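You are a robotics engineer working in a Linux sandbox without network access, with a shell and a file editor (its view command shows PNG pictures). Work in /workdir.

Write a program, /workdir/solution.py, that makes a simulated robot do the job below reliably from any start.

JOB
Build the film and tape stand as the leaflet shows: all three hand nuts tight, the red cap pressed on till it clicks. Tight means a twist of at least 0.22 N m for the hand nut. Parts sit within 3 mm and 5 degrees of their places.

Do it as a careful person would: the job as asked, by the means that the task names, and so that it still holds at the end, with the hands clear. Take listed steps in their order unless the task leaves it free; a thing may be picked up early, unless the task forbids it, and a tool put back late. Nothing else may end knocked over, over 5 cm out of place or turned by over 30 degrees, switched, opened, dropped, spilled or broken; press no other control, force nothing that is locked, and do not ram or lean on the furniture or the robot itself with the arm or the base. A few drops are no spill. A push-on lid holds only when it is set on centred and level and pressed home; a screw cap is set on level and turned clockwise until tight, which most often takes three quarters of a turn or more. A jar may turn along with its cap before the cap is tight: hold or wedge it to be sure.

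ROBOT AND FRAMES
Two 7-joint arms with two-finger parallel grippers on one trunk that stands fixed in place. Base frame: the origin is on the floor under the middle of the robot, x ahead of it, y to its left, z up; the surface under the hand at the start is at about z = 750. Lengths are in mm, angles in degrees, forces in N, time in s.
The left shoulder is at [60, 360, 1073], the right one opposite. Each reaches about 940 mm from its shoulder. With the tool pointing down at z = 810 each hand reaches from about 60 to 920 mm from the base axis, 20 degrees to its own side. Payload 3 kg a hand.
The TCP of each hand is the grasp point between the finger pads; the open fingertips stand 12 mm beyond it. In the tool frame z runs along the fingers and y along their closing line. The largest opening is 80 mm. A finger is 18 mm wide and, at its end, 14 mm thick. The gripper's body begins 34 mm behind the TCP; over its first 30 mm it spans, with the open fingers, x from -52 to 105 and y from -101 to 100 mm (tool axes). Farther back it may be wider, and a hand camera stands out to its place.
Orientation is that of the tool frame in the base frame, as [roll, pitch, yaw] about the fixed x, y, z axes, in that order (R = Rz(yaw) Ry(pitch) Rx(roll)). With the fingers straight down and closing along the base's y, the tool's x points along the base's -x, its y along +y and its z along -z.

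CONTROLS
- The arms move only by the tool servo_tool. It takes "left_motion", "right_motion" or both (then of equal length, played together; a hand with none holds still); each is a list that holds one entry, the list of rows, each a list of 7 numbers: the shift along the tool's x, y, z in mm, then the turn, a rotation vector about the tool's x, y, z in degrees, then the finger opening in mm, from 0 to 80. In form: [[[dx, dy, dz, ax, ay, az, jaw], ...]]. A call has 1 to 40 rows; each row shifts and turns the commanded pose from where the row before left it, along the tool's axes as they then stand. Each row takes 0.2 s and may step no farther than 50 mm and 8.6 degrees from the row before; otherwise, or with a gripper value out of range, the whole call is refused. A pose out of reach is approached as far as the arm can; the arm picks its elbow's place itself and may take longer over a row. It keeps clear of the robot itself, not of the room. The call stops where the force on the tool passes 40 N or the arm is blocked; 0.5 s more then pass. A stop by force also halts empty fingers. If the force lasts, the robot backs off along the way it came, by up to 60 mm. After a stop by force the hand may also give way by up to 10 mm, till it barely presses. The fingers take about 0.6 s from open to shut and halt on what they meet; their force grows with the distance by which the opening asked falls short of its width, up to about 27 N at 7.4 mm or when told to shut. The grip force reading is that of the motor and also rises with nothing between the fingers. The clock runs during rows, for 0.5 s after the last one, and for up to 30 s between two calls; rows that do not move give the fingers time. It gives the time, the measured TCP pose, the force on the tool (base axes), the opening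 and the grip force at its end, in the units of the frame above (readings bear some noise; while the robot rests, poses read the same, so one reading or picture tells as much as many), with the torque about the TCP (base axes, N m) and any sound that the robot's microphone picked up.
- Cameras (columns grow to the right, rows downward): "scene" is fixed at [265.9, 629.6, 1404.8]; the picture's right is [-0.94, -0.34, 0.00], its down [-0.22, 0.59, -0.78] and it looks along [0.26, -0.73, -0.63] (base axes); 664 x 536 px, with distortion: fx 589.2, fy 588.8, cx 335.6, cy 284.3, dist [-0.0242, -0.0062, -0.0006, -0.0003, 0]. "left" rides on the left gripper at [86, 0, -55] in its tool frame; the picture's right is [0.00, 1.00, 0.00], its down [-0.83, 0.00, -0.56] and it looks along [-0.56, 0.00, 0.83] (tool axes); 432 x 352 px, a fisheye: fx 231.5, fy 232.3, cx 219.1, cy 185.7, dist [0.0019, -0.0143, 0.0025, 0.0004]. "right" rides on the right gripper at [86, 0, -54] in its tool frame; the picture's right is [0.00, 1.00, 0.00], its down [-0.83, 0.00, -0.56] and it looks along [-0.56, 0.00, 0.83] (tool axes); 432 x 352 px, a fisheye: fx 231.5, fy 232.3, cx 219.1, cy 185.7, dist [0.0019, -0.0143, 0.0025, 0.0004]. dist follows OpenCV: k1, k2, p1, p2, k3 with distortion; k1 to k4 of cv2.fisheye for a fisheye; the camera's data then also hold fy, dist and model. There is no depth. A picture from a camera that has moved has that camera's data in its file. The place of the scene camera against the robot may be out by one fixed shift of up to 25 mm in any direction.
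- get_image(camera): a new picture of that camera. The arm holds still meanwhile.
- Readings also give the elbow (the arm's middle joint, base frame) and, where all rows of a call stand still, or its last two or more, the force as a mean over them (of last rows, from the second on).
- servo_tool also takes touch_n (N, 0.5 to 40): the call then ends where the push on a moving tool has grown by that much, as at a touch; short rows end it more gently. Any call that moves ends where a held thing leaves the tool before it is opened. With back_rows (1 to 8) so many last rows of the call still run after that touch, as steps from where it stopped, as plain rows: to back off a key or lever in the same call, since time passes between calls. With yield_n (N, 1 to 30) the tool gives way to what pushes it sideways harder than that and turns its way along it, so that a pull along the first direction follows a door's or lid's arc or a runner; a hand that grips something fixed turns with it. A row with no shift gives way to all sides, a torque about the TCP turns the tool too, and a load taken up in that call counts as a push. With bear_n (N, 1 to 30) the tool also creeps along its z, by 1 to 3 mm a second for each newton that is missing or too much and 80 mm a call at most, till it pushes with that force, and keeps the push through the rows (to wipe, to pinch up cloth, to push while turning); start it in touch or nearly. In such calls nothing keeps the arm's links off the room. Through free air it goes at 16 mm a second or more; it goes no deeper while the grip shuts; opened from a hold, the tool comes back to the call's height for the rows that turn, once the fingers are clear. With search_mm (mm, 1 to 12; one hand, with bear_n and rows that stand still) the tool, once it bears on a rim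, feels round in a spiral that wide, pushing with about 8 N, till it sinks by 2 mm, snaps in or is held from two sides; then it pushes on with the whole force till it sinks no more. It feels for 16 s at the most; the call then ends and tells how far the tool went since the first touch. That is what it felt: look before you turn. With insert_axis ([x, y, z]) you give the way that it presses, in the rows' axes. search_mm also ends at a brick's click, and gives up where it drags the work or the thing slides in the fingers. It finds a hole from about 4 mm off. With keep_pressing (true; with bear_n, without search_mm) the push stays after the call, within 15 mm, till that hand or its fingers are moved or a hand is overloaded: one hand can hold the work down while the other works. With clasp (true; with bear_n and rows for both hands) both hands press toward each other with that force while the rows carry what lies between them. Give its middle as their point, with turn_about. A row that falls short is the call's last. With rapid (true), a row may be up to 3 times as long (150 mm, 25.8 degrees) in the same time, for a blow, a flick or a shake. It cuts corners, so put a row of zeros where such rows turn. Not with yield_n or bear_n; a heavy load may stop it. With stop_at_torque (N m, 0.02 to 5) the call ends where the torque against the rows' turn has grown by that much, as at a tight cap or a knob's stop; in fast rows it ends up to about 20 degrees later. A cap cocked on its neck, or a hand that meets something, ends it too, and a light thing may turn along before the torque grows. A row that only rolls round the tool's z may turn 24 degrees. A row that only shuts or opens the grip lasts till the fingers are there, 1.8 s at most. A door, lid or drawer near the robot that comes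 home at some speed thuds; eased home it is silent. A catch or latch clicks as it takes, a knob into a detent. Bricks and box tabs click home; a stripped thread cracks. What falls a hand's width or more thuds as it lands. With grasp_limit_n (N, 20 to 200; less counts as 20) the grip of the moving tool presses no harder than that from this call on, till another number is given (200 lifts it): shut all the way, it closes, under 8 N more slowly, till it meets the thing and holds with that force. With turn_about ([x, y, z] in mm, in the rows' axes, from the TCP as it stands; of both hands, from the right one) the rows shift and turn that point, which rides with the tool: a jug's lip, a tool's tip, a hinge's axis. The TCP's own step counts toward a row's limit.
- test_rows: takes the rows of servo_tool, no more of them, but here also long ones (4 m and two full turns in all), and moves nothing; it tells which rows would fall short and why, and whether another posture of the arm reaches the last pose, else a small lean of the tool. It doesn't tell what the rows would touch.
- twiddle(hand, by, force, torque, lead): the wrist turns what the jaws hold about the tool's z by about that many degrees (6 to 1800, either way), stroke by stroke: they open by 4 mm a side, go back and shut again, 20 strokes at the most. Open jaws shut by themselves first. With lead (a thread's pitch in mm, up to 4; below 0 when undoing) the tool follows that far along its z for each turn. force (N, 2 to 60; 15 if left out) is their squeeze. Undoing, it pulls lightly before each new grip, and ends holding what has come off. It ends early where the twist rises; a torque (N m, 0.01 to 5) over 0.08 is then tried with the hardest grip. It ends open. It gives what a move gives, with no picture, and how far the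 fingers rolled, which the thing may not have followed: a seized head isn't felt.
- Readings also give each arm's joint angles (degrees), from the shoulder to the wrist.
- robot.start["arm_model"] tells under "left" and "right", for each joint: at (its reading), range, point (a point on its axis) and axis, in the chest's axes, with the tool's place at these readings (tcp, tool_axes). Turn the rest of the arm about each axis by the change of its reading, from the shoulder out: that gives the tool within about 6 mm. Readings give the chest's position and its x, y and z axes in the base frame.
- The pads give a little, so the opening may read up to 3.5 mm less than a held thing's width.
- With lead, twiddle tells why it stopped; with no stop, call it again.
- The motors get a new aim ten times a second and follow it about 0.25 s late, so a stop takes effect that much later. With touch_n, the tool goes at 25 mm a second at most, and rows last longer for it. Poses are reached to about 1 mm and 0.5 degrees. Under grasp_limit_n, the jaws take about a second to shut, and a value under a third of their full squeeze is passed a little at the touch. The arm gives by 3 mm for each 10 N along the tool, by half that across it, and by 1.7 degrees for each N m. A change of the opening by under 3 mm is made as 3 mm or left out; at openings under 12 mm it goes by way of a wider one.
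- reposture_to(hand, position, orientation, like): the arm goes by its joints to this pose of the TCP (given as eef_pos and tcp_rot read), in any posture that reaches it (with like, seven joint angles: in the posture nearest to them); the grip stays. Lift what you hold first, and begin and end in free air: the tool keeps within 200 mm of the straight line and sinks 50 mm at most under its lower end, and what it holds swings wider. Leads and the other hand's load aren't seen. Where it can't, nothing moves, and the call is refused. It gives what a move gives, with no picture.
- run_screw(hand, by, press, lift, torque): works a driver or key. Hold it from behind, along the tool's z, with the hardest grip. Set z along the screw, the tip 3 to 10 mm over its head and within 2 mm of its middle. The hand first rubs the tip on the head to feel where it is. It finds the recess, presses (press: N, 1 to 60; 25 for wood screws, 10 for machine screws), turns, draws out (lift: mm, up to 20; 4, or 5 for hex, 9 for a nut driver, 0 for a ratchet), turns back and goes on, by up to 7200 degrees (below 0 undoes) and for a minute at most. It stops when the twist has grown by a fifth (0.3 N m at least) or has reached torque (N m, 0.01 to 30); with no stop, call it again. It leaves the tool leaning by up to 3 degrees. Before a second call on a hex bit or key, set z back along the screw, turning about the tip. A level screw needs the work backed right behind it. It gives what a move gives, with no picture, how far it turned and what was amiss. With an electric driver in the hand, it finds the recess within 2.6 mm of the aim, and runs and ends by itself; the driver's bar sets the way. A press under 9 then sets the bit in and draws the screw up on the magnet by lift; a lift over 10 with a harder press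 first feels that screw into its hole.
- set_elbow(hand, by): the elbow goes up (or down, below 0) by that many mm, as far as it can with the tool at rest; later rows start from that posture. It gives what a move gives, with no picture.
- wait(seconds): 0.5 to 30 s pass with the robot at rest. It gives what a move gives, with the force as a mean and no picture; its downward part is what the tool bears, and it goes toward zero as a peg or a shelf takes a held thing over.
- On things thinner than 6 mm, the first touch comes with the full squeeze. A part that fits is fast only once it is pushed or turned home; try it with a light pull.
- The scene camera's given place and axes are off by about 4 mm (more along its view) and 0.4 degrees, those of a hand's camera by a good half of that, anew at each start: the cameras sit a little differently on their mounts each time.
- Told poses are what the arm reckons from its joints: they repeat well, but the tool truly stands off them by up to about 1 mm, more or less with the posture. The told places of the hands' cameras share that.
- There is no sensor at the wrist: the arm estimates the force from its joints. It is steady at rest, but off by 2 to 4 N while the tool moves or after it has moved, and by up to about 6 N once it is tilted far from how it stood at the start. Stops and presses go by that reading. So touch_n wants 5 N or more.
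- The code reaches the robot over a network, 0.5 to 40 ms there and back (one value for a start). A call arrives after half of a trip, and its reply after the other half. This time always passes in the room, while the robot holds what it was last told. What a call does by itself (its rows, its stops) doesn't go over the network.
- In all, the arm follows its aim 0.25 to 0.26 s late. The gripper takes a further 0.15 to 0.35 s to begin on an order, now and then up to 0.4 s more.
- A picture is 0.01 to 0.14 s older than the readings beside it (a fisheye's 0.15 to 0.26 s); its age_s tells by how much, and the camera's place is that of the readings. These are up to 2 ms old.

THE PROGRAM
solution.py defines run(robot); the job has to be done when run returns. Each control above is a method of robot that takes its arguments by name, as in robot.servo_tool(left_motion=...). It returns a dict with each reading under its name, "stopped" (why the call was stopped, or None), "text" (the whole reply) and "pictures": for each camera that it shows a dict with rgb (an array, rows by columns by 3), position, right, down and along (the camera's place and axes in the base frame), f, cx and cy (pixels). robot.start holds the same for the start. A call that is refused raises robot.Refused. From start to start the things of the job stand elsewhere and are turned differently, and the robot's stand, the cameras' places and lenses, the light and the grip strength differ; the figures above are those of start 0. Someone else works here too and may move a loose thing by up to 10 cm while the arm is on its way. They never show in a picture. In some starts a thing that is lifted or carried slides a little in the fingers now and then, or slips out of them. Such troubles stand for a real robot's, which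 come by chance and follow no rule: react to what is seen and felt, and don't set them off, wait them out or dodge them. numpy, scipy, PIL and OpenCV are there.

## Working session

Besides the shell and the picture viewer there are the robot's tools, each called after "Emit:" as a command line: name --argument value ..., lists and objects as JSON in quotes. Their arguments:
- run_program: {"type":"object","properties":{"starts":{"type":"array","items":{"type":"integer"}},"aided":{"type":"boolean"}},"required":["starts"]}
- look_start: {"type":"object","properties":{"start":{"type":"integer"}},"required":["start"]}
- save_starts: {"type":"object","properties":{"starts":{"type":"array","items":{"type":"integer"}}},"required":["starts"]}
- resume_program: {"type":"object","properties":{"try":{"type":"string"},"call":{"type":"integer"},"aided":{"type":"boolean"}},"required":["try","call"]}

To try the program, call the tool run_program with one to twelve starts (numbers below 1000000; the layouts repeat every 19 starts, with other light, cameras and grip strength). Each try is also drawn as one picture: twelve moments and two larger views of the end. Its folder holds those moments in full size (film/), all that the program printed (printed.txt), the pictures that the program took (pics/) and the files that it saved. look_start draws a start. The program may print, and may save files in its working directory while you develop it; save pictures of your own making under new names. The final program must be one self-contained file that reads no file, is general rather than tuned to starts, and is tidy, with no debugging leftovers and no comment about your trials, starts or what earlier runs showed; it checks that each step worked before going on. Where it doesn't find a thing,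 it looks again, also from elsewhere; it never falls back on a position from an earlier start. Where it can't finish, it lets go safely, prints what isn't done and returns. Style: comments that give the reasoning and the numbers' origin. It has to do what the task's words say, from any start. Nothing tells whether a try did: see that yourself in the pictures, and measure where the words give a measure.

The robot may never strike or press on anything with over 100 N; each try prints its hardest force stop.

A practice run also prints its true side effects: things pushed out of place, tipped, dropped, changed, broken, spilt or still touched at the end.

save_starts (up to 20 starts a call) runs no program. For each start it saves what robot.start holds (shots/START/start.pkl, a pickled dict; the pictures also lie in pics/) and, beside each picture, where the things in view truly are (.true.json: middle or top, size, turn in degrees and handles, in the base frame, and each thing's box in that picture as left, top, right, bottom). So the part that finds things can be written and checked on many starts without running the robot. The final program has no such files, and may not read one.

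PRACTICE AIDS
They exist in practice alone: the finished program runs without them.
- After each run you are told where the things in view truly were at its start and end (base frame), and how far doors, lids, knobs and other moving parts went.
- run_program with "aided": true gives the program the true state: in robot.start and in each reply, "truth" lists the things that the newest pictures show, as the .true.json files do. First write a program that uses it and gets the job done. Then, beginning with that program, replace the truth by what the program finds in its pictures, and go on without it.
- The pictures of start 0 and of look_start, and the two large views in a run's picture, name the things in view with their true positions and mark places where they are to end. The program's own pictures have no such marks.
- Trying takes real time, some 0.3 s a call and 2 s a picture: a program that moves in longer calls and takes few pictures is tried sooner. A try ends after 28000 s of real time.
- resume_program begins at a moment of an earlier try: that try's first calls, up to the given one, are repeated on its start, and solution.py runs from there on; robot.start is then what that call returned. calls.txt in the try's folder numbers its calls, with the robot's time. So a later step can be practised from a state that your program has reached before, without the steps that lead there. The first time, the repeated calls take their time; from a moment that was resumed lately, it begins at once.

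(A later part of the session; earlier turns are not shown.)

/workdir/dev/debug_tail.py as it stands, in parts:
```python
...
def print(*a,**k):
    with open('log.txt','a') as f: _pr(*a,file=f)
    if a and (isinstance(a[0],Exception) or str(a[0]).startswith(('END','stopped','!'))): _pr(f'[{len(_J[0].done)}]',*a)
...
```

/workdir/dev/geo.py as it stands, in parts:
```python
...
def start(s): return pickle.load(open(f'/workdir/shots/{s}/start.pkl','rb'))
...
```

Emit:
run_program --starts '[57,58,59,63,64,67,68,69]' --aided true

```text
start 57: the program ran to its end; ended at 641 s after 287 calls; force stops 0; side effects: none; picture: runs/042_start57/film.png
truly, at the start (base frame, mm): tape hub middle [494.0, 114.0, 782.0], turned 17.0 degrees; clear tape roll middle [643.0, 255.0, 780.0], turned -136.0 degrees; cover disc middle [513.0, -385.0, 765.0], turned -90.0 degrees; tape hub middle [468.0, 262.0, 782.0], turned 77.0 degrees; red tape roll middle [668.0, 96.0, 780.0], turned -90.0 degrees; cover disc middle [513.0, -509.0, 765.0], turned -90.0 degrees; brake pad middle [826.0, -410.0, 754.0], turned 131.0 degrees; film seat middle [809.0, -505.0, 760.0], turned 152.0 degrees; black film roll middle [665.0, -583.0, 804.0], turned -39.0 degrees; film cone middle [623.0, -358.0, 772.0], turned -90.0 degrees; brass spacer middle [696.0, -146.0, 763.0], turned 25.0 degrees; film guide middle [713.0, -440.0, 806.0], turned -90.0 degrees; pin cap middle [644.0, -158.0, 764.0], turned -131.0 degrees; hand nut middle [633.0, 5.0, 764.0], turned -90.0 degrees; hand nut middle [661.0, -236.0, 764.0], turned 102.0 degrees; hand nut middle [706.0, -50.0, 764.0], turned 162.0 degrees
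truly, at the end (base frame, mm): 
[0] ! drop black film roll [  67. -338.] 774 40
[0] ! found black film roll m=[ 631.1 -454.9  782.6] ax=[56.4 10.3] r=0.99 90 {(630.0, -456.0, 784.0): 90}
[0] ! held 78 {(630.0, -456.0, 784.0): 90, (630.0, -455.0, 832.0): 90}
[0] ! found black film roll m=[ 288.9 -466.8  775.8] ax=[-3.  57.2] r=0.89 90 {(312.0, -467.0, 802.0): 90, (288.0, -468.0, 777.0): 90}
[0] ! held 47 {(288.0, -468.0, 777.0): 90, (289.0, -468.0, 825.0): 90}
[0] ! found black film roll m=[ 312.7 -137.4  800.4] ax=[-0.9 -0.1] r=0.00 1 {(288.0, -468.0, 777.0): 90, (289.0, -468.0, 825.0): 90, (312.0, -139.0, 826.0): 178}
[0] ! held 0 {(288.0, -468.0, 777.0): 90, (289.0, -468.0, 825.0): 90, (312.0, -139.0, 826.0): 178, (313.0, -137.0, 848.0): 180}
[0] ! OK
[0] ! reposture None
[0] ! drop film guide [-175.  141.] 774 40
[0] ! reposture None
[0] ! reposture None
[0] ! reposture None
[0] ! reposture None
[0] ! found film guide m=[320.4  12.3 760.2] ax=[ 52.4 -23.3] r=1.16 90 {}
[0] ! reposture None
[0] ! held 50 {}
[0] ! found film guide m=[329.4  22.1 798.8] ax=[-0.2 -0. ] r=0.00 0 {}
[0] ! held 0 {}
[0] ! OK
[0] ! reposture None
[0] END t 641.4 calls 287 pics 105 cpu 94

start 58: the program ran to its end; ended at 257 s after 134 calls; force stops 2, the hardest at 106 N; side effects: none; picture: runs/042_start58/film.png
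truly, at the start (base frame, mm): tape hub middle [493.0, 206.0, 782.0], turned -170.0 degrees; clear tape roll middle [730.0, 335.0, 780.0], turned -88.0 degrees; cover disc middle [468.0, -286.0, 763.0], turned -68.0 degrees; tape hub middle [491.0, 345.0, 782.0], turned -58.0 degrees; red tape roll middle [718.0, 196.0, 780.0], turned -90.0 degrees; cover disc middle [563.0, -409.0, 765.0], turned -90.0 degrees; brake pad middle [760.0, -265.0, 760.0], turned -90.0 degrees; film seat middle [880.0, -357.0, 760.0], turned 73.0 degrees; black film roll middle [665.0, -454.0, 806.0], turned -159.0 degrees; film cone middle [703.0, -175.0, 772.0], turned 89.0 degrees; brass spacer middle [675.0, 57.0, 763.0], turned 80.0 degrees; film guide middle [763.0, -340.0, 806.0], turned -90.0 degrees; pin cap middle [755.0, -140.0, 764.0], turned 13.0 degrees; hand nut middle [733.0, 76.0, 764.0], turned 76.0 degrees; hand nut middle [692.0, -45.0, 764.0], turned 80.0 degrees; hand nut middle [687.0, -102.0, 764.0], turned 133.0 degrees
truly, at the end (base frame, mm): tape hub middle [493.0, 206.0, 782.0], turned -170.0 degrees; clear tape roll middle [730.0, 335.0, 780.0], turned -88.0 degrees; cover disc middle [468.0, -286.0, 763.0], turned -68.0 degrees; tape hub middle [491.0, 345.0, 782.0], turned -58.0 degrees; red tape roll middle [718.0, 196.0, 780.0], turned -90.0 degrees; cover disc middle [563.0, -409.0, 765.0], turned -90.0 degrees; brake pad middle [760.0, -265.0, 760.0], turned -90.0 degrees; film seat middle [880.0, -357.0, 760.0], turned 73.0 degrees; black film roll middle [361.0, -39.0, 800.0], turned -61.0 degrees; film cone middle [703.0, -175.0, 772.0], turned 89.0 degrees; brass spacer middle [675.0, 57.0, 763.0], turned 80.0 degrees; film guide middle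 [763.0, -340.0, 806.0], turned -90.0 degrees; pin cap middle [723.0, 122.0, 765.0], turned -7.0 degrees; hand nut middle [733.0, 76.0, 764.0], turned 76.0 degrees; hand nut middle [692.0, -45.0, 764.0], turned 80.0 degrees; hand nut middle [687.0, -102.0, 764.0], turned 133.0 degrees
[0] ! drop black film roll [-142. -134.] 774 40
[0] ! STOP c 65 stopped in row 8 (right hand): the force on the tool passed its limit at 106 N (the readings are from after the stop); the commanded pose is now the m
[0] the right hand was stopped in row 8 (right hand): the force on the tool passed its limit at 106 N (the readings are from after the stop); the commanded pose is now the measured one
[0] ! found black film roll m=[ 408.3 -113.9  776.7] ax=[ 21.9 -52.9] r=1.10 90 {(408.0, -115.0, 778.0): 90}
[0] ! held 46 {(408.0, -115.0, 778.0): 90, (407.0, -115.0, 826.0): 90}
[0] ! found black film roll m=[360.2 -39.5 799.7] ax=[-0.3 -0.1] r=0.00 0 {(408.0, -115.0, 778.0): 90, (407.0, -115.0, 826.0): 90, (360.0, -39.0, 824.0): 0}
[0] ! held 0 {(408.0, -115.0, 778.0): 90, (407.0, -115.0, 826.0): 90, (360.0, -39.0, 824.0): 0, (360.0, -39.0, 800.0): 0, (361.0, -39.0, 849.0): 0}
[0] ! OK
[0] ! reposture None
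[0] ! STOP c 129 stopped in row 24 (right hand): the force on the tool passed its limit at 50 N (the readings are from after the stop); the commanded pose is now the m
[0] the right hand was stopped in row 24 (right hand): the force on the tool passed its limit at 50 N (the readings are from after the stop); the commanded pose is now the measured one
[0] ! reposture None
[0] END t 257.4 calls 134 pics 46 cpu 41

start 59: the program ran to its end; ended at 1386 s after 571 calls; force stops 0; side effects: none; picture: runs/042_start59/film.png
truly, at the start (base frame, mm): tape hub middle [584.0, 320.0, 782.0], turned 12.0 degrees; clear tape roll middle [768.0, 378.0, 780.0], turned -90.0 degrees; cover disc middle [522.0, -226.0, 763.0], turned -3.0 degrees; tape hub middle [569.0, 456.0, 781.0], turned 26.0 degrees; red tape roll middle [768.0, 246.0, 780.0], turned -90.0 degrees; cover disc middle [613.0, -359.0, 765.0], turned -90.0 degrees; brake pad middle [851.0, -372.0, 759.0], turned 91.0 degrees; film seat middle [733.0, -295.0, 766.0], turned -90.0 degrees; black film roll middle [739.0, -398.0, 806.0], turned 172.0 degrees; film cone middle [723.0, -208.0, 772.0], turned -90.0 degrees; brass spacer middle [769.0, -137.0, 763.0], turned 44.0 degrees; film guide middle [813.0, -290.0, 806.0], turned -90.0 degrees; pin cap middle [791.0, -87.0, 764.0], turned -161.0 degrees; hand nut middle [802.0, 37.0, 764.0], turned -159.0 degrees; hand nut middle [765.0, -39.0, 764.0], turned -134.0 degrees; hand nut middle [797.0, 120.0, 764.0], turned 15.0 degrees
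truly, at the end (base frame, mm): 
[0] ! drop black film roll [-181. -132.] 774 40
[0] ! found black film roll m=[ 509.3 -123.1  777.4] ax=[11.6 56.1] r=1.09 90 {(508.0, -124.0, 778.0): 90}
[0] ! reposture None
[0] ! held 46 {(508.0, -124.0, 778.0): 90, (508.0, -124.0, 826.0): 90}
[0] ! found black film roll m=[410.1  10.3 800. ] ax=[-0.3  0.2] r=0.00 0 {(508.0, -124.0, 778.0): 90, (508.0, -124.0, 826.0): 90, (411.0, 10.0, 823.0): 179}
[0] ! held 0 {(508.0, -124.0, 778.0): 90, (508.0, -124.0, 826.0): 90, (411.0, 10.0, 823.0): 179, (411.0, 10.0, 848.0): 180}
[0] ! OK
[0] ! reposture None
[0] ! drop film guide [-106.   63.] 774 40
[0] ! reposture None
[0] ! found film guide m=[526.9  92.9 760.4] ax=[ 1.7 57.3] r=1.18 90 {}
[0] no hand gets at the film guide
[0] ! reposture None
[0] ! reposture None
[0] ! found film guide m=[526.7  93.  760.2] ax=[ 1.8 57.3] r=1.17 90 {}
[0] no hand gets at the film guide
[0] ! reposture None
[0] ! reposture None
[0] ! reposture None
[0] ! reposture None
[0] ! found film guide m=[526.7  93.1 760.8] ax=[ 1.7 57.3] r=1.18 89 {}
[0] no hand gets at the film guide
[0] ! reposture None
[0] ! reposture None
[0] ! reposture None
[0] ! reposture None
[0] ! found film guide m=[526.7  93.2 760.7] ax=[ 1.7 57.3] r=1.17 90 {}
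[0] no hand gets at the film guide
[0] ! reposture None
[0] ! reposture None
[0] ! found film guide m=[526.7  93.  760.6] ax=[ 1.6 57.3] r=1.18 90 {}
[0] no hand gets at the film guide
[0] ! reposture None
[0] END t 1385.7 calls 571 pics 230 cpu 272

start 63: the program ran to its end; ended at 672 s after 275 calls; force stops 0; side effects: none; picture: runs/042_start63/film.png
truly, at the start (base frame, mm): tape hub middle [476.0, 307.0, 782.0], turned -26.0 degrees; clear tape roll middle [652.0, 454.0, 780.0], turned -76.0 degrees; cover disc middle [502.0, -181.0, 765.0], turned -177.0 degrees; tape hub middle [502.0, 464.0, 782.0], turned -60.0 degrees; red tape roll middle [656.0, 302.0, 780.0], turned 15.0 degrees; cover disc middle [513.0, -309.0, 765.0], turned -90.0 degrees; brake pad middle [811.0, -283.0, 754.0], turned -175.0 degrees; film seat middle [614.0, -249.0, 766.0], turned -175.0 degrees; black film roll middle [626.0, -354.0, 806.0], turned -114.0 degrees; film cone middle [623.0, -158.0, 772.0], turned -90.0 degrees; brass spacer middle [629.0, 1.0, 763.0], turned 56.0 degrees; film guide middle [713.0, -240.0, 806.0], turned -90.0 degrees; pin cap middle [621.0, 168.0, 764.0], turned -19.0 degrees; hand nut middle [690.0, 136.0, 764.0], turned 33.0 degrees; hand nut middle [672.0, 66.0, 764.0], turned 172.0 degrees; hand nut middle [717.0, -22.0, 764.0], turned 159.0 degrees
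truly, at the end (base frame, mm): tape hub middle [476.0, 307.0, 782.0], turned -26.0 degrees; clear tape roll middle [652.0, 454.0, 780.0], turned -76.0 degrees; cover disc middle [502.0, -181.0, 765.0], turned -177.0 degrees; tape hub middle [502.0, 464.0, 782.0], turned -60.0 degrees; red tape roll middle [656.0, 302.0, 780.0], turned 15.0 degrees; cover disc middle [513.0, -309.0, 765.0], turned -90.0 degrees; brake pad middle [811.0, -283.0, 754.0], turned -175.0 degrees; film seat middle [614.0, -249.0, 766.0], turned -175.0 degrees; black film roll middle [423.0, 180.0, 777.0], turned 10.0 degrees; film cone middle [313.0, 60.0, 766.0], turned -82.0 degrees; brass spacer middle [629.0, 1.0, 763.0], turned 56.0 degrees; film guide middle [713.0, -240.0, 806.0], turned -90.0 degrees; pin cap middle [621.0, 168.0, 764.0], turned -19.0 degrees; hand nut middle [690.0, 136.0, 764.0], turned 33.0 degrees; hand nut middle [672.0, 66.0, 764.0], turned 172.0 degrees; hand nut middle [717.0, -22.0, 764.0], turned 159.0 degrees
[0] ! drop black film roll [-126.  103.] 774 40
[0] ! reposture None
[0] ! found black film roll m=[422.9 179.9 777.2] ax=[-9.5 56.5] r=1.10 90 {(423.0, 180.0, 777.0): 90}
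[0] no hand gets at the black film roll
[0] ! found black film roll m=[423.  179.7 776.8] ax=[  9.6 -56.5] r=1.03 90 {(423.0, 180.0, 777.0): 90}
[0] no hand gets at the black film roll
[0] ! found black film roll m=[422.9 179.7 776.9] ax=[  9.5 -56.5] r=1.03 90 {(423.0, 180.0, 777.0): 90}
[0] no hand gets at the black film roll
[0] ! reposture None
[0] ! found black film roll m=[422.9 179.7 776.9] ax=[  9.5 -56.5] r=1.09 89 {(423.0, 180.0, 777.0): 90}
[0] no hand gets at the black film roll
[0] ! found black film roll m=[422.8 179.7 777.2] ax=[  9.4 -56.5] r=1.04 90 {(423.0, 180.0, 777.0): 90}
[0] no hand gets at the black film roll
[0] ! reposture None
[0] ! drop film cone [47.  8.] 794 8
[0] ! reposture None
[0] ! found film cone m=[568.1  70.9 782.7] ax=[0.  0.4] r=1.21 0 {(569.0, 71.0, 782.0): 0}
[0] ! held 0 {(569.0, 71.0, 782.0): 0, (568.0, 72.0, 833.0): 0}
[0] ! OK
[0] END t 672.1 calls 275 pics 107 cpu 192

start 64: the program ran to its end; ended at 532 s after 225 calls; force stops 0; side effects: none; picture: runs/042_start64/film.png
truly, at the start (base frame, mm): tape hub middle [594.0, 304.0, 782.0], turned -25.0 degrees; clear tape roll middle [739.0, 399.0, 780.0], turned 88.0 degrees; cover disc middle [516.0, -234.0, 763.0], turned -162.0 degrees; tape hub middle [586.0, 439.0, 782.0], turned -115.0 degrees; red tape roll middle [768.0, 246.0, 780.0], turned -90.0 degrees; cover disc middle [611.0, -384.0, 765.0], turned 71.0 degrees; brake pad middle [901.0, -259.0, 754.0], turned 94.0 degrees; film seat middle [844.0, -372.0, 766.0], turned 32.0 degrees; black film roll middle [725.0, -384.0, 806.0], turned 105.0 degrees; film cone middle [723.0, -208.0, 772.0], turned -90.0 degrees; brass spacer middle [760.0, -34.0, 763.0], turned -162.0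 degrees; film guide middle [813.0, -290.0, 806.0], turned -90.0 degrees; pin cap middle [776.0, -105.0, 764.0], turned -127.0 degrees; hand nut middle [820.0, 61.0, 764.0], turned -26.0 degrees; hand nut middle [779.0, 139.0, 764.0], turned -90.0 degrees; hand nut middle [715.0, 2.0, 764.0], turned 87.0 degrees
truly, at the end (base frame, mm): tape hub middle [594.0, 304.0, 782.0], turned -25.0 degrees; clear tape roll middle [739.0, 399.0, 780.0], turned 88.0 degrees; cover disc middle [516.0, -234.0, 763.0], turned -162.0 degrees; tape hub middle [390.0, 173.0, 776.0], turned 20.0 degrees; red tape roll middle [768.0, 246.0, 780.0], turned -90.0 degrees; cover disc middle [611.0, -384.0, 765.0], turned 71.0 degrees; brake pad middle [901.0, -259.0, 754.0], turned 94.0 degrees; film seat middle [844.0, -372.0, 766.0], turned 32.0 degrees; black film roll middle [408.0, 11.0, 800.0], turned -127.0 degrees; film cone middle [723.0, -208.0, 772.0], turned -90.0 degrees; brass spacer middle [760.0, -34.0, 763.0], turned -162.0 degrees; film guide middle [813.0, -290.0, 806.0], turned -90.0 degrees; pin cap middle [776.0, -105.0, 764.0], turned -126.0 degrees; hand nut middle [820.0, 61.0, 764.0], turned -26.0 degrees; hand nut middle [779.0, 139.0, 764.0], turned -89.0 degrees; hand nut middle [715.0, 2.0, 764.0], turned 87.0 degrees
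[0] ! drop black film roll [-165.   74.] 773 40
[0] ! reposture None
[0] ! found black film roll m=[440.9 217.5 776.5] ax=[-56.8  -7.5] r=1.12 90 {(441.0, 218.0, 778.0): 90}
[0] ! held 46 {(441.0, 218.0, 778.0): 90, (440.0, 218.0, 826.0): 90}
[0] ! found black film roll m=[409.8  11.  800.2] ax=[-0.1 -0.3] r=0.00 0 {(441.0, 218.0, 778.0): 90, (440.0, 218.0, 826.0): 90, (409.0, 11.0, 824.0): 179}
[0] ! held 1 {(441.0, 218.0, 778.0): 90, (440.0, 218.0, 826.0): 90, (409.0, 11.0, 824.0): 179, (410.0, 11.0, 849.0): 180}
[0] ! OK
[0] ! drop tape hub [-42.  64.] 794 8
[0] ! reposture None
[0] ! reposture None
[0] ! found tape hub m=[578.5  77.4 791.9] ax=[ 0.  -0.1] r=1.05 0 {(594.0, 304.0, 782.0): 0, (578.0, 78.0, 792.0): 0}
[0] ! held 0 {(594.0, 304.0, 782.0): 0, (578.0, 78.0, 792.0): 0, (578.0, 78.0, 841.0): 0}
[0] ! OK
[0] END t 531.7 calls 225 pics 86 cpu 165

start 67: the program ran to its end; ended at 493 s after 234 calls; force stops 0; side effects: none; picture: runs/042_start67/film.png
truly, at the start (base frame, mm): tape hub middle [477.0, 210.0, 782.0], turned -89.0 degrees; clear tape roll middle [706.0, 355.0, 780.0], turned -149.0 degrees; cover disc middle [513.0, -285.0, 765.0], turned -90.0 degrees; tape hub middle [529.0, 355.0, 782.0], turned -19.0 degrees; red tape roll middle [646.0, 205.0, 780.0], turned -89.0 degrees; cover disc middle [514.0, -447.0, 765.0], turned 108.0 degrees; brake pad middle [763.0, -410.0, 758.0], turned -83.0 degrees; film seat middle [633.0, -345.0, 766.0], turned -90.0 degrees; black film roll middle [658.0, -432.0, 806.0], turned -90.0 degrees; film cone middle [623.0, -258.0, 772.0], turned -90.0 degrees; brass spacer middle [669.0, 117.0, 763.0], turned -147.0 degrees; film guide middle [713.0, -340.0, 806.0], turned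 -90.0 degrees; pin cap middle [647.0, -124.0, 764.0], turned -104.0 degrees; hand nut middle [717.0, 28.0, 764.0], turned 180.0 degrees; hand nut middle [643.0, 45.0, 764.0], turned 26.0 degrees; hand nut middle [708.0, -45.0, 764.0], turned -40.0 degrees
truly, at the end (base frame, mm): tape hub middle [477.0, 210.0, 782.0], turned -89.0 degrees; clear tape roll middle [706.0, 355.0, 780.0], turned -149.0 degrees; cover disc middle [513.0, -285.0, 765.0], turned -90.0 degrees; tape hub middle [529.0, 355.0, 782.0], turned -19.0 degrees; red tape roll middle [646.0, 205.0, 780.0], turned -89.0 degrees; cover disc middle [514.0, -447.0, 765.0], turned 108.0 degrees; brake pad middle [763.0, -410.0, 758.0], turned -83.0 degrees; film seat middle [633.0, -345.0, 766.0], turned -90.0 degrees; black film roll middle [310.0, -38.0, 800.0], turned -101.0 degrees; film cone middle [623.0, -258.0, 772.0], turned -90.0 degrees; brass spacer middle [669.0, 117.0, 763.0], turned -147.0 degrees; film guide middle [327.0, 121.0, 800.0], turned -86.0 degrees; pin cap middle [647.0, -124.0, 764.0], turned -104.0 degrees; hand nut middle [717.0, 28.0, 764.0], turned 180.0 degrees; hand nut middle [643.0, 45.0, 764.0], turned 26.0 degrees; hand nut middle [708.0, -45.0, 764.0], turned -40.0 degrees
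[0] ! drop black film roll [-156.  -96.] 774 40
[0] ! reposture None
[0] ! found black film roll m=[ 333.4 -101.9  777.7] ax=[-40.8  40.2] r=1.08 90 {(333.0, -102.0, 778.0): 90}
[0] ! reposture None
[0] ! held 47 {(333.0, -102.0, 778.0): 90, (333.0, -103.0, 826.0): 90}
[0] ! found black film roll m=[310.1 -41.2 799.3] ax=[-0.1  0.5] r=0.00 1 {(333.0, -102.0, 778.0): 90, (333.0, -103.0, 826.0): 90, (312.0, -41.0, 825.0): 1}
[0] ! held 0 {(333.0, -102.0, 778.0): 90, (333.0, -103.0, 826.0): 90, (312.0, -41.0, 825.0): 1, (312.0, -41.0, 800.0): 0, (311.0, -42.0, 849.0): 1}
[0] ! OK
[0] ! reposture None
[0] ! drop film guide [-166. -287.] 774 40
[0] ! reposture None
[0] ! reposture None
[0] ! found film guide m=[ 363.6 -329.7  759.1] ax=[ 22.6 -52.6] r=1.16 90 {(364.0, -329.0, 760.0): 90}
[0] ! held 54 {(364.0, -329.0, 760.0): 90, (364.0, -329.0, 811.0): 90}
[0] ! found film guide m=[ 323.6 -201.2  798.5] ax=[0.8 0.4] r=0.00 1 {(364.0, -329.0, 760.0): 90, (364.0, -329.0, 811.0): 90, (325.0, -202.0, 823.0): 1}
[0] ! reposture None
[0] ! held 1 {(364.0, -329.0, 760.0): 90, (364.0, -329.0, 811.0): 90, (325.0, -202.0, 823.0): 1, (325.0, -202.0, 800.0): 0, (325.0, -202.0, 854.0): 0}
[0] ! OK
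[0] ! reposture None
[0] END t 492.8 calls 234 pics 82 cpu 63

start 68: the program ran to its end; ended at 230 s after 111 calls; force stops 0; side effects: none; picture: runs/042_start68/film.png
truly, at the start (base frame, mm): tape hub middle [419.0, 212.0, 780.0], turned 16.0 degrees; clear tape roll middle [733.0, 349.0, 780.0], turned -123.0 degrees; cover disc middle [513.0, -285.0, 765.0], turned -90.0 degrees; tape hub middle [439.0, 343.0, 782.0], turned -73.0 degrees; red tape roll middle [668.0, 196.0, 780.0], turned -90.0 degrees; cover disc middle [513.0, -409.0, 765.0], turned -90.0 degrees; brake pad middle [800.0, -341.0, 754.0], turned -134.0 degrees; film seat middle [626.0, -361.0, 766.0], turned 178.0 degrees; black film roll middle [736.0, -482.0, 804.0], turned 49.0 degrees; film cone middle [634.0, -198.0, 772.0], turned 38.0 degrees; brass spacer middle [614.0, 16.0, 763.0], turned 70.0 degrees; film guide middle [713.0, -340.0, 806.0], turned -90.0 degrees; pin cap middle [691.0, 2.0, 764.0], turned -74.0 degrees; hand nut middle [692.0, -102.0, 764.0], turned 147.0 degrees; hand nut middle [705.0, 80.0, 764.0], turned -124.0 degrees; hand nut middle [623.0, 91.0, 764.0], turned 135.0 degrees
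truly, at the end (base frame, mm): tape hub middle [419.0, 212.0, 780.0], turned 16.0 degrees; clear tape roll middle [733.0, 349.0, 780.0], turned -123.0 degrees; cover disc middle [513.0, -285.0, 765.0], turned -90.0 degrees; tape hub middle [439.0, 343.0, 782.0], turned -73.0 degrees; red tape roll middle [668.0, 196.0, 780.0], turned -90.0 degrees; cover disc middle [291.0, -38.0, 759.0], turned -92.0 degrees; brake pad middle [800.0, -341.0, 754.0], turned -134.0 degrees; film seat middle [626.0, -361.0, 766.0], turned 178.0 degrees; black film roll middle [696.0, -480.0, 805.0], turned 44.0 degrees; film cone middle [634.0, -198.0, 772.0], turned 38.0 degrees; brass spacer middle [614.0, 16.0, 763.0], turned 70.0 degrees; film guide middle [713.0, -340.0, 806.0], turned -90.0 degrees; pin cap middle [691.0, 2.0, 764.0], turned -74.0 degrees; hand nut middle [692.0, -102.0, 764.0], turned 147.0 degrees; hand nut middle [705.0, 80.0, 764.0], turned -124.0 degrees; hand nut middle [623.0, 91.0, 764.0], turned 135.0 degrees
[0] ! STOP c 48 stopped in row 5 (right hand): the held thing left the tool; the commanded pose is now the measured one
[0] the right hand was stopped in row 5 (right hand): the held thing left the tool; the commanded pose is now the measured one
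[0] ! drop cover disc [-40.  66.] 796 8
[0] ! found cover disc m=[486.1  25.5 776.3] ax=[-0.3 -0.3] r=1.24 0 {(513.0, -285.0, 765.0): 0, (486.0, 25.0, 775.0): 0}
[0] ! held 0 {(513.0, -285.0, 765.0): 0, (486.0, 25.0, 775.0): 0, (487.0, 26.0, 827.0): 0}
[0] ! OK
[0] END t 230.1 calls 111 pics 42 cpu 44

start 69: the program ran to its end; ended at 528 s after 215 calls; force stops 0; side effects: none; picture: runs/042_start69/film.png
truly, at the start (base frame, mm): tape hub middle [531.0, 149.0, 782.0], turned 99.0 degrees; clear tape roll middle [755.0, 293.0, 780.0], turned 67.0 degrees; cover disc middle [563.0, -335.0, 765.0], turned -90.0 degrees; tape hub middle [579.0, 287.0, 782.0], turned 0.0 degrees; red tape roll middle [718.0, 146.0, 780.0], turned -90.0 degrees; cover disc middle [560.0, -483.0, 765.0], turned -154.0 degrees; brake pad middle [760.0, -315.0, 760.0], turned -90.0 degrees; film seat middle [831.0, -398.0, 760.0], turned -24.0 degrees; black film roll middle [683.0, -512.0, 806.0], turned 17.0 degrees; film cone middle [673.0, -308.0, 772.0], turned -90.0 degrees; brass spacer middle [781.0, -19.0, 763.0], turned 11.0 degrees; film guide middle [763.0, -390.0, 806.0], turned -90.0 degrees; pin cap middle [685.0, -206.0, 764.0], turned -115.0 degrees; hand nut middle [686.0, -105.0, 764.0], turned 97.0 degrees; hand nut middle [770.0, -149.0, 764.0], turned 71.0 degrees; hand nut middle [768.0, -86.0, 764.0], turned -172.0 degrees
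truly, at the end (base frame, mm): tape hub middle [531.0, 149.0, 782.0], turned 99.0 degrees; clear tape roll middle [755.0, 293.0, 780.0], turned 67.0 degrees; cover disc middle [563.0, -335.0, 765.0], turned -90.0 degrees; tape hub middle [341.0, -248.0, 776.0], turned 145.0 degrees; red tape roll middle [718.0, 146.0, 780.0], turned -90.0 degrees; cover disc middle [560.0, -483.0, 765.0], turned -154.0 degrees; brake pad middle [760.0, -315.0, 760.0], turned -90.0 degrees; film seat middle [831.0, -398.0, 760.0], turned -24.0 degrees; black film roll middle [359.0, -87.0, 800.0], turned -42.0 degrees; film cone middle [673.0, -308.0, 772.0], turned -90.0 degrees; brass spacer middle [781.0, -19.0, 763.0], turned 11.0 degrees; film guide middle [763.0, -390.0, 806.0], turned -90.0 degrees; pin cap middle [685.0, -206.0, 764.0], turned -115.0 degrees; hand nut middle [686.0, -105.0, 764.0], turned 97.0 degrees; hand nut middle [770.0, -149.0, 764.0], turned 71.0 degrees; hand nut middle [768.0, -86.0, 764.0], turned -171.0 degrees
[0] ! drop black film roll [-182. -130.] 774 40
[0] ! found black film roll m=[ 423.  -101.7  776.5] ax=[55.3 15.1] r=1.10 90 {(423.0, -103.0, 778.0): 90}
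[0] ! held 58 {(423.0, -103.0, 778.0): 90, (424.0, -104.0, 826.0): 90}
[0] ! found black film roll m=[360.  -89.1 799.8] ax=[-0.2 -0.2] r=0.00 0 {(423.0, -103.0, 778.0): 90, (424.0, -104.0, 826.0): 90, (360.0, -88.0, 823.0): 180}
[0] ! held 0 {(423.0, -103.0, 778.0): 90, (424.0, -104.0, 826.0): 90, (360.0, -88.0, 823.0): 180, (360.0, -88.0, 800.0): 180, (360.0, -88.0, 848.0): 180}
[0] ! OK
[0] ! drop tape hub [-37.  59.] 794 6
[0] ! reposture None
[0] ! reposture None
[0] ! reposture None
[0] ! found tape hub m=[534.5 -26.4 791.7] ax=[-0.2 -0. ] r=1.03 0 {(531.0, 149.0, 782.0): 0, (535.0, -29.0, 792.0): 0}
[0] ! reposture None
[0] ! held 0 {(531.0, 149.0, 782.0): 0, (535.0, -29.0, 792.0): 0, (536.0, -29.0, 841.0): 0}
[0] ! OK
[0] END t 527.7 calls 215 pics 80 cpu 152
```

```bash
cd /workdir && cut -c1-230 runs/042_start58/log.txt | head -90; sed -n 40,70p runs/042_start58/calls.txt | cut -c1-200
```

```text
BEGIN [573.  -40.  765.9  -0.2] [array([ 1.5, -1. ,  2.8, -0. , -0.1,  0.1]), array([-0.5, -0.2, -0.7,  0.2, -0. , -0.1])] [807.3 -41.2  -0.1  27.6] 16 c 40
  grip v19 right black film roll m=[ 664.3 -453.2  805.7] ax=[0. 0.] r=1.13 tcp=[ 664.3 -453.2  857. ] yaw=4 lean=[-0.  0.] spare=192
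    r t=71 c44 touch [ 663.9 -452.9  857.2] y4 F[0.2 1.6 1.8] w77.0 g0.0  
    r t=72 c45 jaw [ 663.9 -452.9  857.3] y4 F[0.1 1.3 1.8] w55.3 g26.2  
  load v20 foot=[ -0.1   0.3 100.9] ax=[-0.2  0.6] r=0.92
! drop black film roll [-142. -134.] 774 40
    r t=81 c49 jaw [ 418.9 -142.3  869.4] y84 F[-2.   0.6  3.5] w77.3 g0.2  
  anyway v[21, 22, 23, 24] [ 905. -270.  845.] -> black film roll m=[ 954.7 -250.4  838.2] ax=[29.4  6.1] r=0.75 t32 e10
  anyway v[24, 25, 26, 21] [905. 185. 845.] -> black film roll m=[952.2 166.2 840.2] ax=[ 45.9 -17.2] r=0.67 t59 e14
  anyway v[23] [ 425. -135.  756.] -> black film roll m=[ 408.8 -137.5  803.4] ax=[-26.9  50.3] r=0.87 t84 e36
  anyway v[22, 23] [ 560. -690.  800.] -> black film roll m=[ 529.5 -707.6  837.4] ax=[ -0.6 -39. ] r=0.81 t43 e44
  anyway v[23] [ 460. -690.  800.] -> black film roll m=[ 461.  -687.1  797.2] ax=[ 25.1 -39.6] r=0.62 t55 e9
! STOP c 65 stopped in row 8 (right hand): the force on the tool passed its limit at 106 N (the readings are from after the stop); the commanded pose is now the m
    r t=118 c65 move [ 495.  -643.8 1070.8] y-28 F[-2.7  1.9  1.5] w80.1 g0.0  after the stop); the commanded pose is now the measured one 
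the right hand was stopped in row 8 (right hand): the force on the tool passed its limit at 106 N (the readings are from after the stop); the commanded pose is now the measured one
    r t=119 c66 jaw [ 495.  -643.5 1070.9] y-28 F[-2.1  1.1  1.3] w80.1 g0.0  
    r t=120 c67 jaw [ 495.  -643.5 1070.8] y-28 F[-1.9  0.7  1.1] w80.1 g0.0  
  anyway v[30, 31, 32, 27] [905. 185. 845.] -> black film roll m=[950.2 166.4 842.7] ax=[ 46.6 -16.5] r=0.72 t60 e24
  anyway v[27, 28, 29, 30] [ 905. -270.  845.] -> black film roll m=[ 954.8 -250.1  839.2] ax=[30.4  7.3] r=0.77 t33 e14
  anyway v[29] [ 420. -140.  756.] -> black film roll m=[ 397.1 -160.4  792.3] ax=[51.6 21.1] r=0.95 t77 e56
  anyway v[28, 29] [ 565. -690.  800.] -> black film roll m=[ 533.1 -704.8  840.2] ax=[ -0.3 -38.9] r=0.82 t43 e42
  anyway v[29] [ 465. -690.  800.] -> black film roll m=[ 466.7 -669.9  814.3] ax=[ 25.5 -39.5] r=0.66 t55 e16
  anyway v[33, 34, 35, 36, 37] [ 397.1 -160.4  792.3] -> black film roll m=[ 408.3 -113.9  776.7] ax=[ 21.9 -52.9] r=1.10 t90 e325
SURVEY 16 of 16 [] 
    [('red tape roll', 718, 195, 780), ('tape hub', 493, 206, 781), ('cover disc', 562, -408, 765), ('tape hub', 491, 345, 781), ('clear tape roll', 731, 334, 780), ('film cone', 703, -175, 773), ('hand nut', 733, 75, 765), ('hand
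! found black film roll m=[ 408.3 -113.9  776.7] ax=[ 21.9 -52.9] r=1.10 90 {(408.0, -115.0, 778.0): 90}
  grip v38 right black film roll m=[ 406.9 -114.2  777.4] ax=[ 21.7 -53. ] r=1.10 tcp=[390.5 -74.2 777.2] yaw=112 lean=[-40.7 -16.7] spare=280
    r t=186 c97 touch [391.6 -75.1 776.1] y112 F[-1.7  0.8  3.2] w77.0 g0.1  
    r t=188 c98 jaw [391.6 -75.1 776.2] y112 F[-1.5  1.5  3.3] w54.9 g26.1  
  load v39 foot=[67.1  0.1 62.6] ax=[-41.5   0. ] r=1.16
! held 46 {(408.0, -115.0, 778.0): 90, (407.0, -115.0, 826.0): 90}
  rest [359.5 -38.3 841.7] y132 lean[34.5 31. ] tilt 0
  load v40 foot=[68.  -0.  64.5] ax=[-41.3   0.2] r=0.95
    r t=198 c104 touch [359.8 -38.9 843.6] y132 F[-0.3  1.3  1.8] w54.9 g25.6 ose now lies on the row's line, as far along as the tool got 
    r t=200 c105 jaw [359.7 -38.8 843.5] y132 F[-0.6  1.6  1.5] w77.0 g0.0  
SETDOWN black film roll m=[360.2 -39.5 799.7] ax=[-0.3 -0.1] r=0.00
! found black film roll m=[360.2 -39.5 799.7] ax=[-0.3 -0.1] r=0.00 0 {(408.0, -115.0, 778.0): 90, (407.0, -115.0, 826.0): 90, (360.0, -39.0, 824.0): 0}
  grip v41 right black film roll m=[360.1 -38.9 799.7] ax=[-0. -0.] r=0.00 tcp=[360.1 -38.9 851. ] yaw=134 lean=[ 0. -0.] spare=364
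    r t=207 c110 touch [360.5 -38.5 850.5] y134 F[ 0.3 -1.1  2. ] w77.0 g0.0  
    r t=209 c111 jaw [360.5 -38.6 850.5] y134 F[ 0.3 -1.   2.1] w54.9 g26.3  
  load v42 foot=[ 0.1  0.4 99.8] ax=[-0.1 -0.1] r=0.86
! held 0 {(408.0, -115.0, 778.0): 90, (407.0, -115.0, 826.0): 90, (360.0, -39.0, 824.0): 0, (360.0, -39.0, 800.0): 0, (361.0, -39.0, 849.0): 0}
  rest [360.3 -39.1 849.7] y132 lean[ 0.1 -0. ] tilt 0
  load v43 foot=[  0.1   0.3 100.1] ax=[-0.  -0.2] r=0.79
    r t=216 c117 touch [360.3 -38.6 850.4] y132 F[-3.1  1.4  0.7] w54.9 g26.0 ose now lies on the row's line, as far along as the tool got 
    r t=217 c118 jaw [360.3 -38.6 850.4] y132 F[-2.7  1.6  0.2] w77.0 g0.1  
SETDOWN black film roll m=[360.1 -38.5 800. ] ax=[ 0.3 -0.1] r=0.00
! OK
! reposture None
  grip v44 right pin cap m=[ 754.5 -139.5  763.5] ax=[-0. -0.] r=1.25 tcp=[ 754.5 -139.5  771. ] yaw=20 lean=[ 0. -0.] spare=68
    r t=234 c125 touch [ 754.2 -139.   771.6] y20 F[-1.4 -0.5  1.4] w38.8 g0.1  
    r t=235 c126 jaw [ 754.2 -139.   771.7] y20 F[-1.4 -0.4  1.5] w17.1 g25.9  
  load v45 foot=[-0.2  1.1 16.6] ax=[-0.2 -0. ] r=0.98
! STOP c 129 stopped in row 24 (right hand): the force on the tool passed its limit at 50 N (the readings are from after the stop); the commanded pose is now the m
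    r t=245 c129 move [665.8  75.4 823.2] y27 F[-0.7 -0.9  6.6] w17.1 g25.5  after the stop); the commanded pose is now the measured one 
the right hand was stopped in row 24 (right hand): the force on the tool passed its limit at 50 N (the readings are from after the stop); the commanded pose is now the measured one
    r t=247 c130 jaw [665.6  75.4 823. ] y27 F[-1.7  0.5  1.6] w79.8 g0.1  
! reposture None
END t 257.4 calls 134 pics 46 cpu 41
40 60.5 s get_image
41 67.1 s servo_tool
42 67.2 s get_image
43 68.4 s servo_tool
44 70.8 s servo_tool
45 72.4 s servo_tool
46 74.1 s servo_tool
47 74.1 s get_image
48 79.5 s servo_tool
49 81.0 s servo_tool
50 82.1 s servo_tool
51 86.4 s servo_tool
52 86.5 s get_image
53 89.0 s servo_tool
54 89.0 s get_image
55 91.0 s servo_tool
56 91.0 s get_image
57 93.5 s servo_tool
58 97.1 s servo_tool
59 97.1 s get_image
60 99.4 s servo_tool
61 99.4 s get_image
62 101.4 s servo_tool
63 101.4 s get_image
64 116.0 s servo_tool
65 118.0 s servo_tool
66 119.2 s servo_tool
67 120.3 s servo_tool
68 121.0 s servo_tool
69 125.0 s servo_tool
70 126.1 s servo_tool
```

View /workdir/runs/042_start58/film.png

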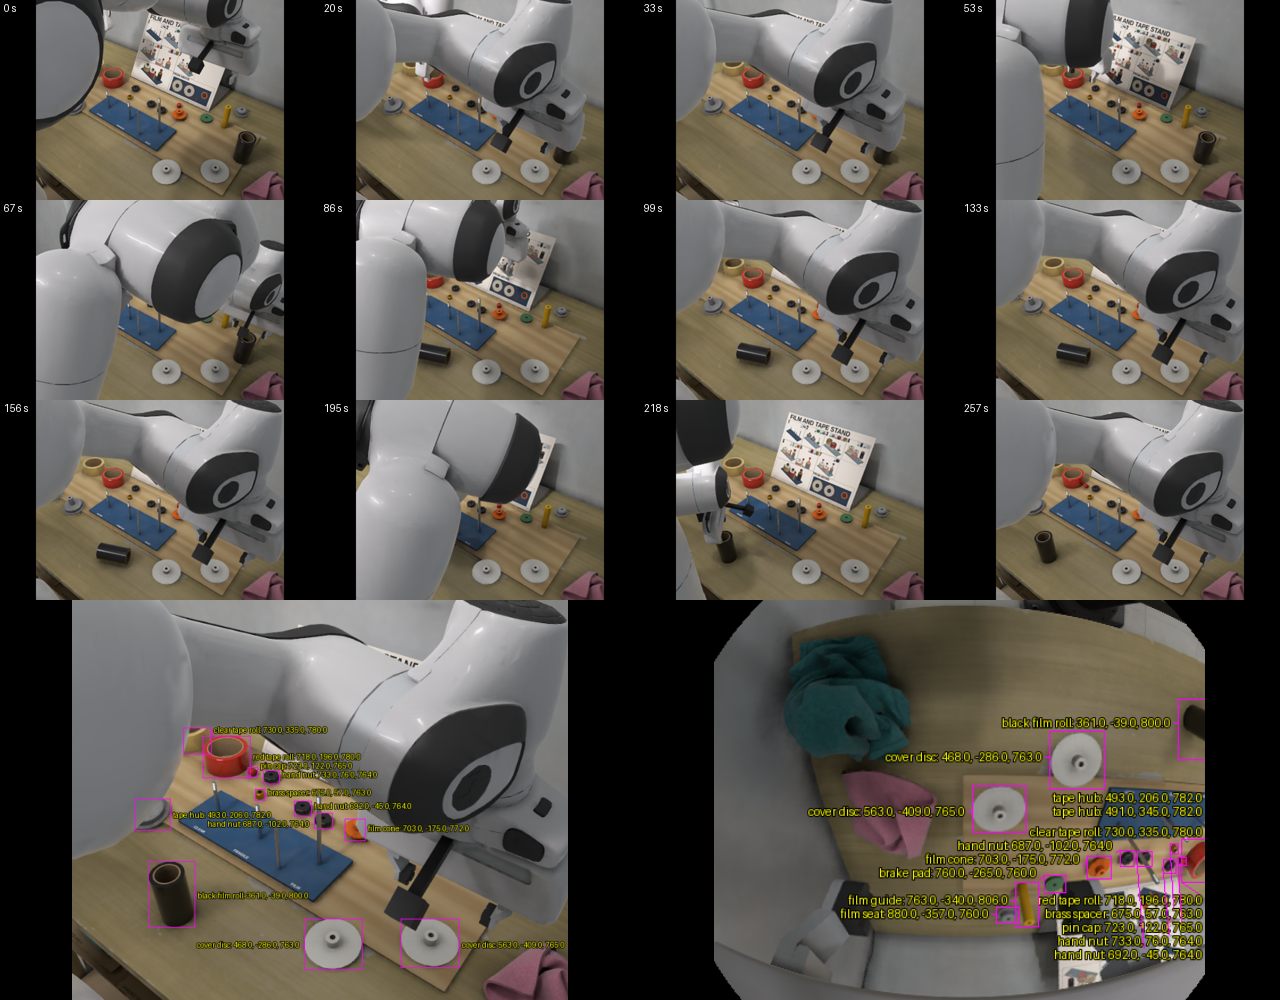

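```bash
cd /workdir && cat > solution.py <<'E'
def run(robot):
    print(robot.start['text'][:1800])
    for c in ('scene','right','left'): robot.get_image(camera=c)
E
echo ok
```

```text
ok
```

Emit:
resume_program --try "042_start58" --call 129 --aided true

```text
start 58: the program ran to its end; ended at 245 s after 3 calls; force stops 2, the hardest at 106 N; side effects: stand cap is still touched; stand board is still touched; picture: runs/043_start58/film.png
truly, at the start (base frame, mm): tape hub middle [493.0, 206.0, 782.0], turned -170.0 degrees; clear tape roll middle [730.0, 335.0, 780.0], turned -88.0 degrees; cover disc middle [468.0, -286.0, 763.0], turned -68.0 degrees; tape hub middle [491.0, 345.0, 782.0], turned -58.0 degrees; red tape roll middle [718.0, 196.0, 780.0], turned -90.0 degrees; cover disc middle [563.0, -409.0, 765.0], turned -90.0 degrees; brake pad middle [760.0, -265.0, 760.0], turned -90.0 degrees; film seat middle [880.0, -357.0, 760.0], turned 73.0 degrees; black film roll middle [665.0, -454.0, 806.0], turned -159.0 degrees; film cone middle [703.0, -175.0, 772.0], turned 89.0 degrees; brass spacer middle [675.0, 57.0, 763.0], turned 80.0 degrees; film guide middle [763.0, -340.0, 806.0], turned -90.0 degrees; pin cap middle [755.0, -140.0, 764.0], turned 13.0 degrees; hand nut middle [733.0, 76.0, 764.0], turned 76.0 degrees; hand nut middle [692.0, -45.0, 764.0], turned 80.0 degrees; hand nut middle [687.0, -102.0, 764.0], turned 133.0 degrees
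truly, at the end (base frame, mm): tape hub middle [493.0, 206.0, 782.0], turned -170.0 degrees; clear tape roll middle [730.0, 335.0, 780.0], turned -88.0 degrees; cover disc middle [468.0, -286.0, 763.0], turned -68.0 degrees; tape hub middle [491.0, 345.0, 782.0], turned -58.0 degrees; red tape roll middle [718.0, 196.0, 780.0], turned -90.0 degrees; cover disc middle [563.0, -409.0, 765.0], turned -90.0 degrees; brake pad middle [760.0, -265.0, 760.0], turned -90.0 degrees; film seat middle [880.0, -357.0, 760.0], turned 73.0 degrees; black film roll middle [361.0, -39.0, 800.0], turned -61.0 degrees; film cone middle [703.0, -175.0, 772.0], turned 89.0 degrees; brass spacer middle [675.0, 57.0, 763.0], turned 80.0 degrees; film guide middle [763.0, -340.0, 806.0], turned -90.0 degrees; pin cap middle [669.0, 71.0, 820.0], turned 26.0 degrees; hand nut middle [733.0, 76.0, 764.0], turned 76.0 degrees; hand nut middle [692.0, -45.0, 764.0], turned 80.0 degrees; hand nut middle [687.0, -102.0, 764.0], turned 133.0 degrees
time_s: 245.2
left_eef_pos: [399.4, 389.0, 1069.1]
left_tcp_rot: [-179.9, -0.2, 179.7]
left_force: [0.4, -1.7, -1.1]
left_wrist_torque: [0.01, 0.18, -0.23]
left_gripper_width: 80.1
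left_gripper_force: 0.1
left_joint angles: [-11.0, -37.7, 5.6, 153.9, 3.9, 63.9, -8.6]
left_elbow: [-64.1, 328.1, 1373.1]
right_eef_pos: [665.8, 75.4, 822.9]
right_tcp_rot: [-119.1, 8.3, -148.0]
right_force: [-0.7, -0.9, 6.6]
right_wrist_torque: [0.28, 0.7, 0.3]
right_gripper_width: 17.1
right_gripper_force: 25.7
right_joint angles: [56.3, 69.2, -14.3, 56.1, -46.7, 78.6, 41.7]
right_elbow: [256.9, -102.0, 1109.9]
right joints allow a turn about the tool's z of: [80.0, -250.0]
chest position: [0.1, -0.2, 1072.8]
chest axes: [[1.0, 0.0, 0.0], [0.0, 1.0, 0.0001], [0.0, -0.0001, 1.0]]
stops so far: 2, the hardest at 106 N
stopped in row 24 (right hand): the force on the tool passed its limit at 50 N (the readings are from after the stop); the commanded pose is now the measured one
```

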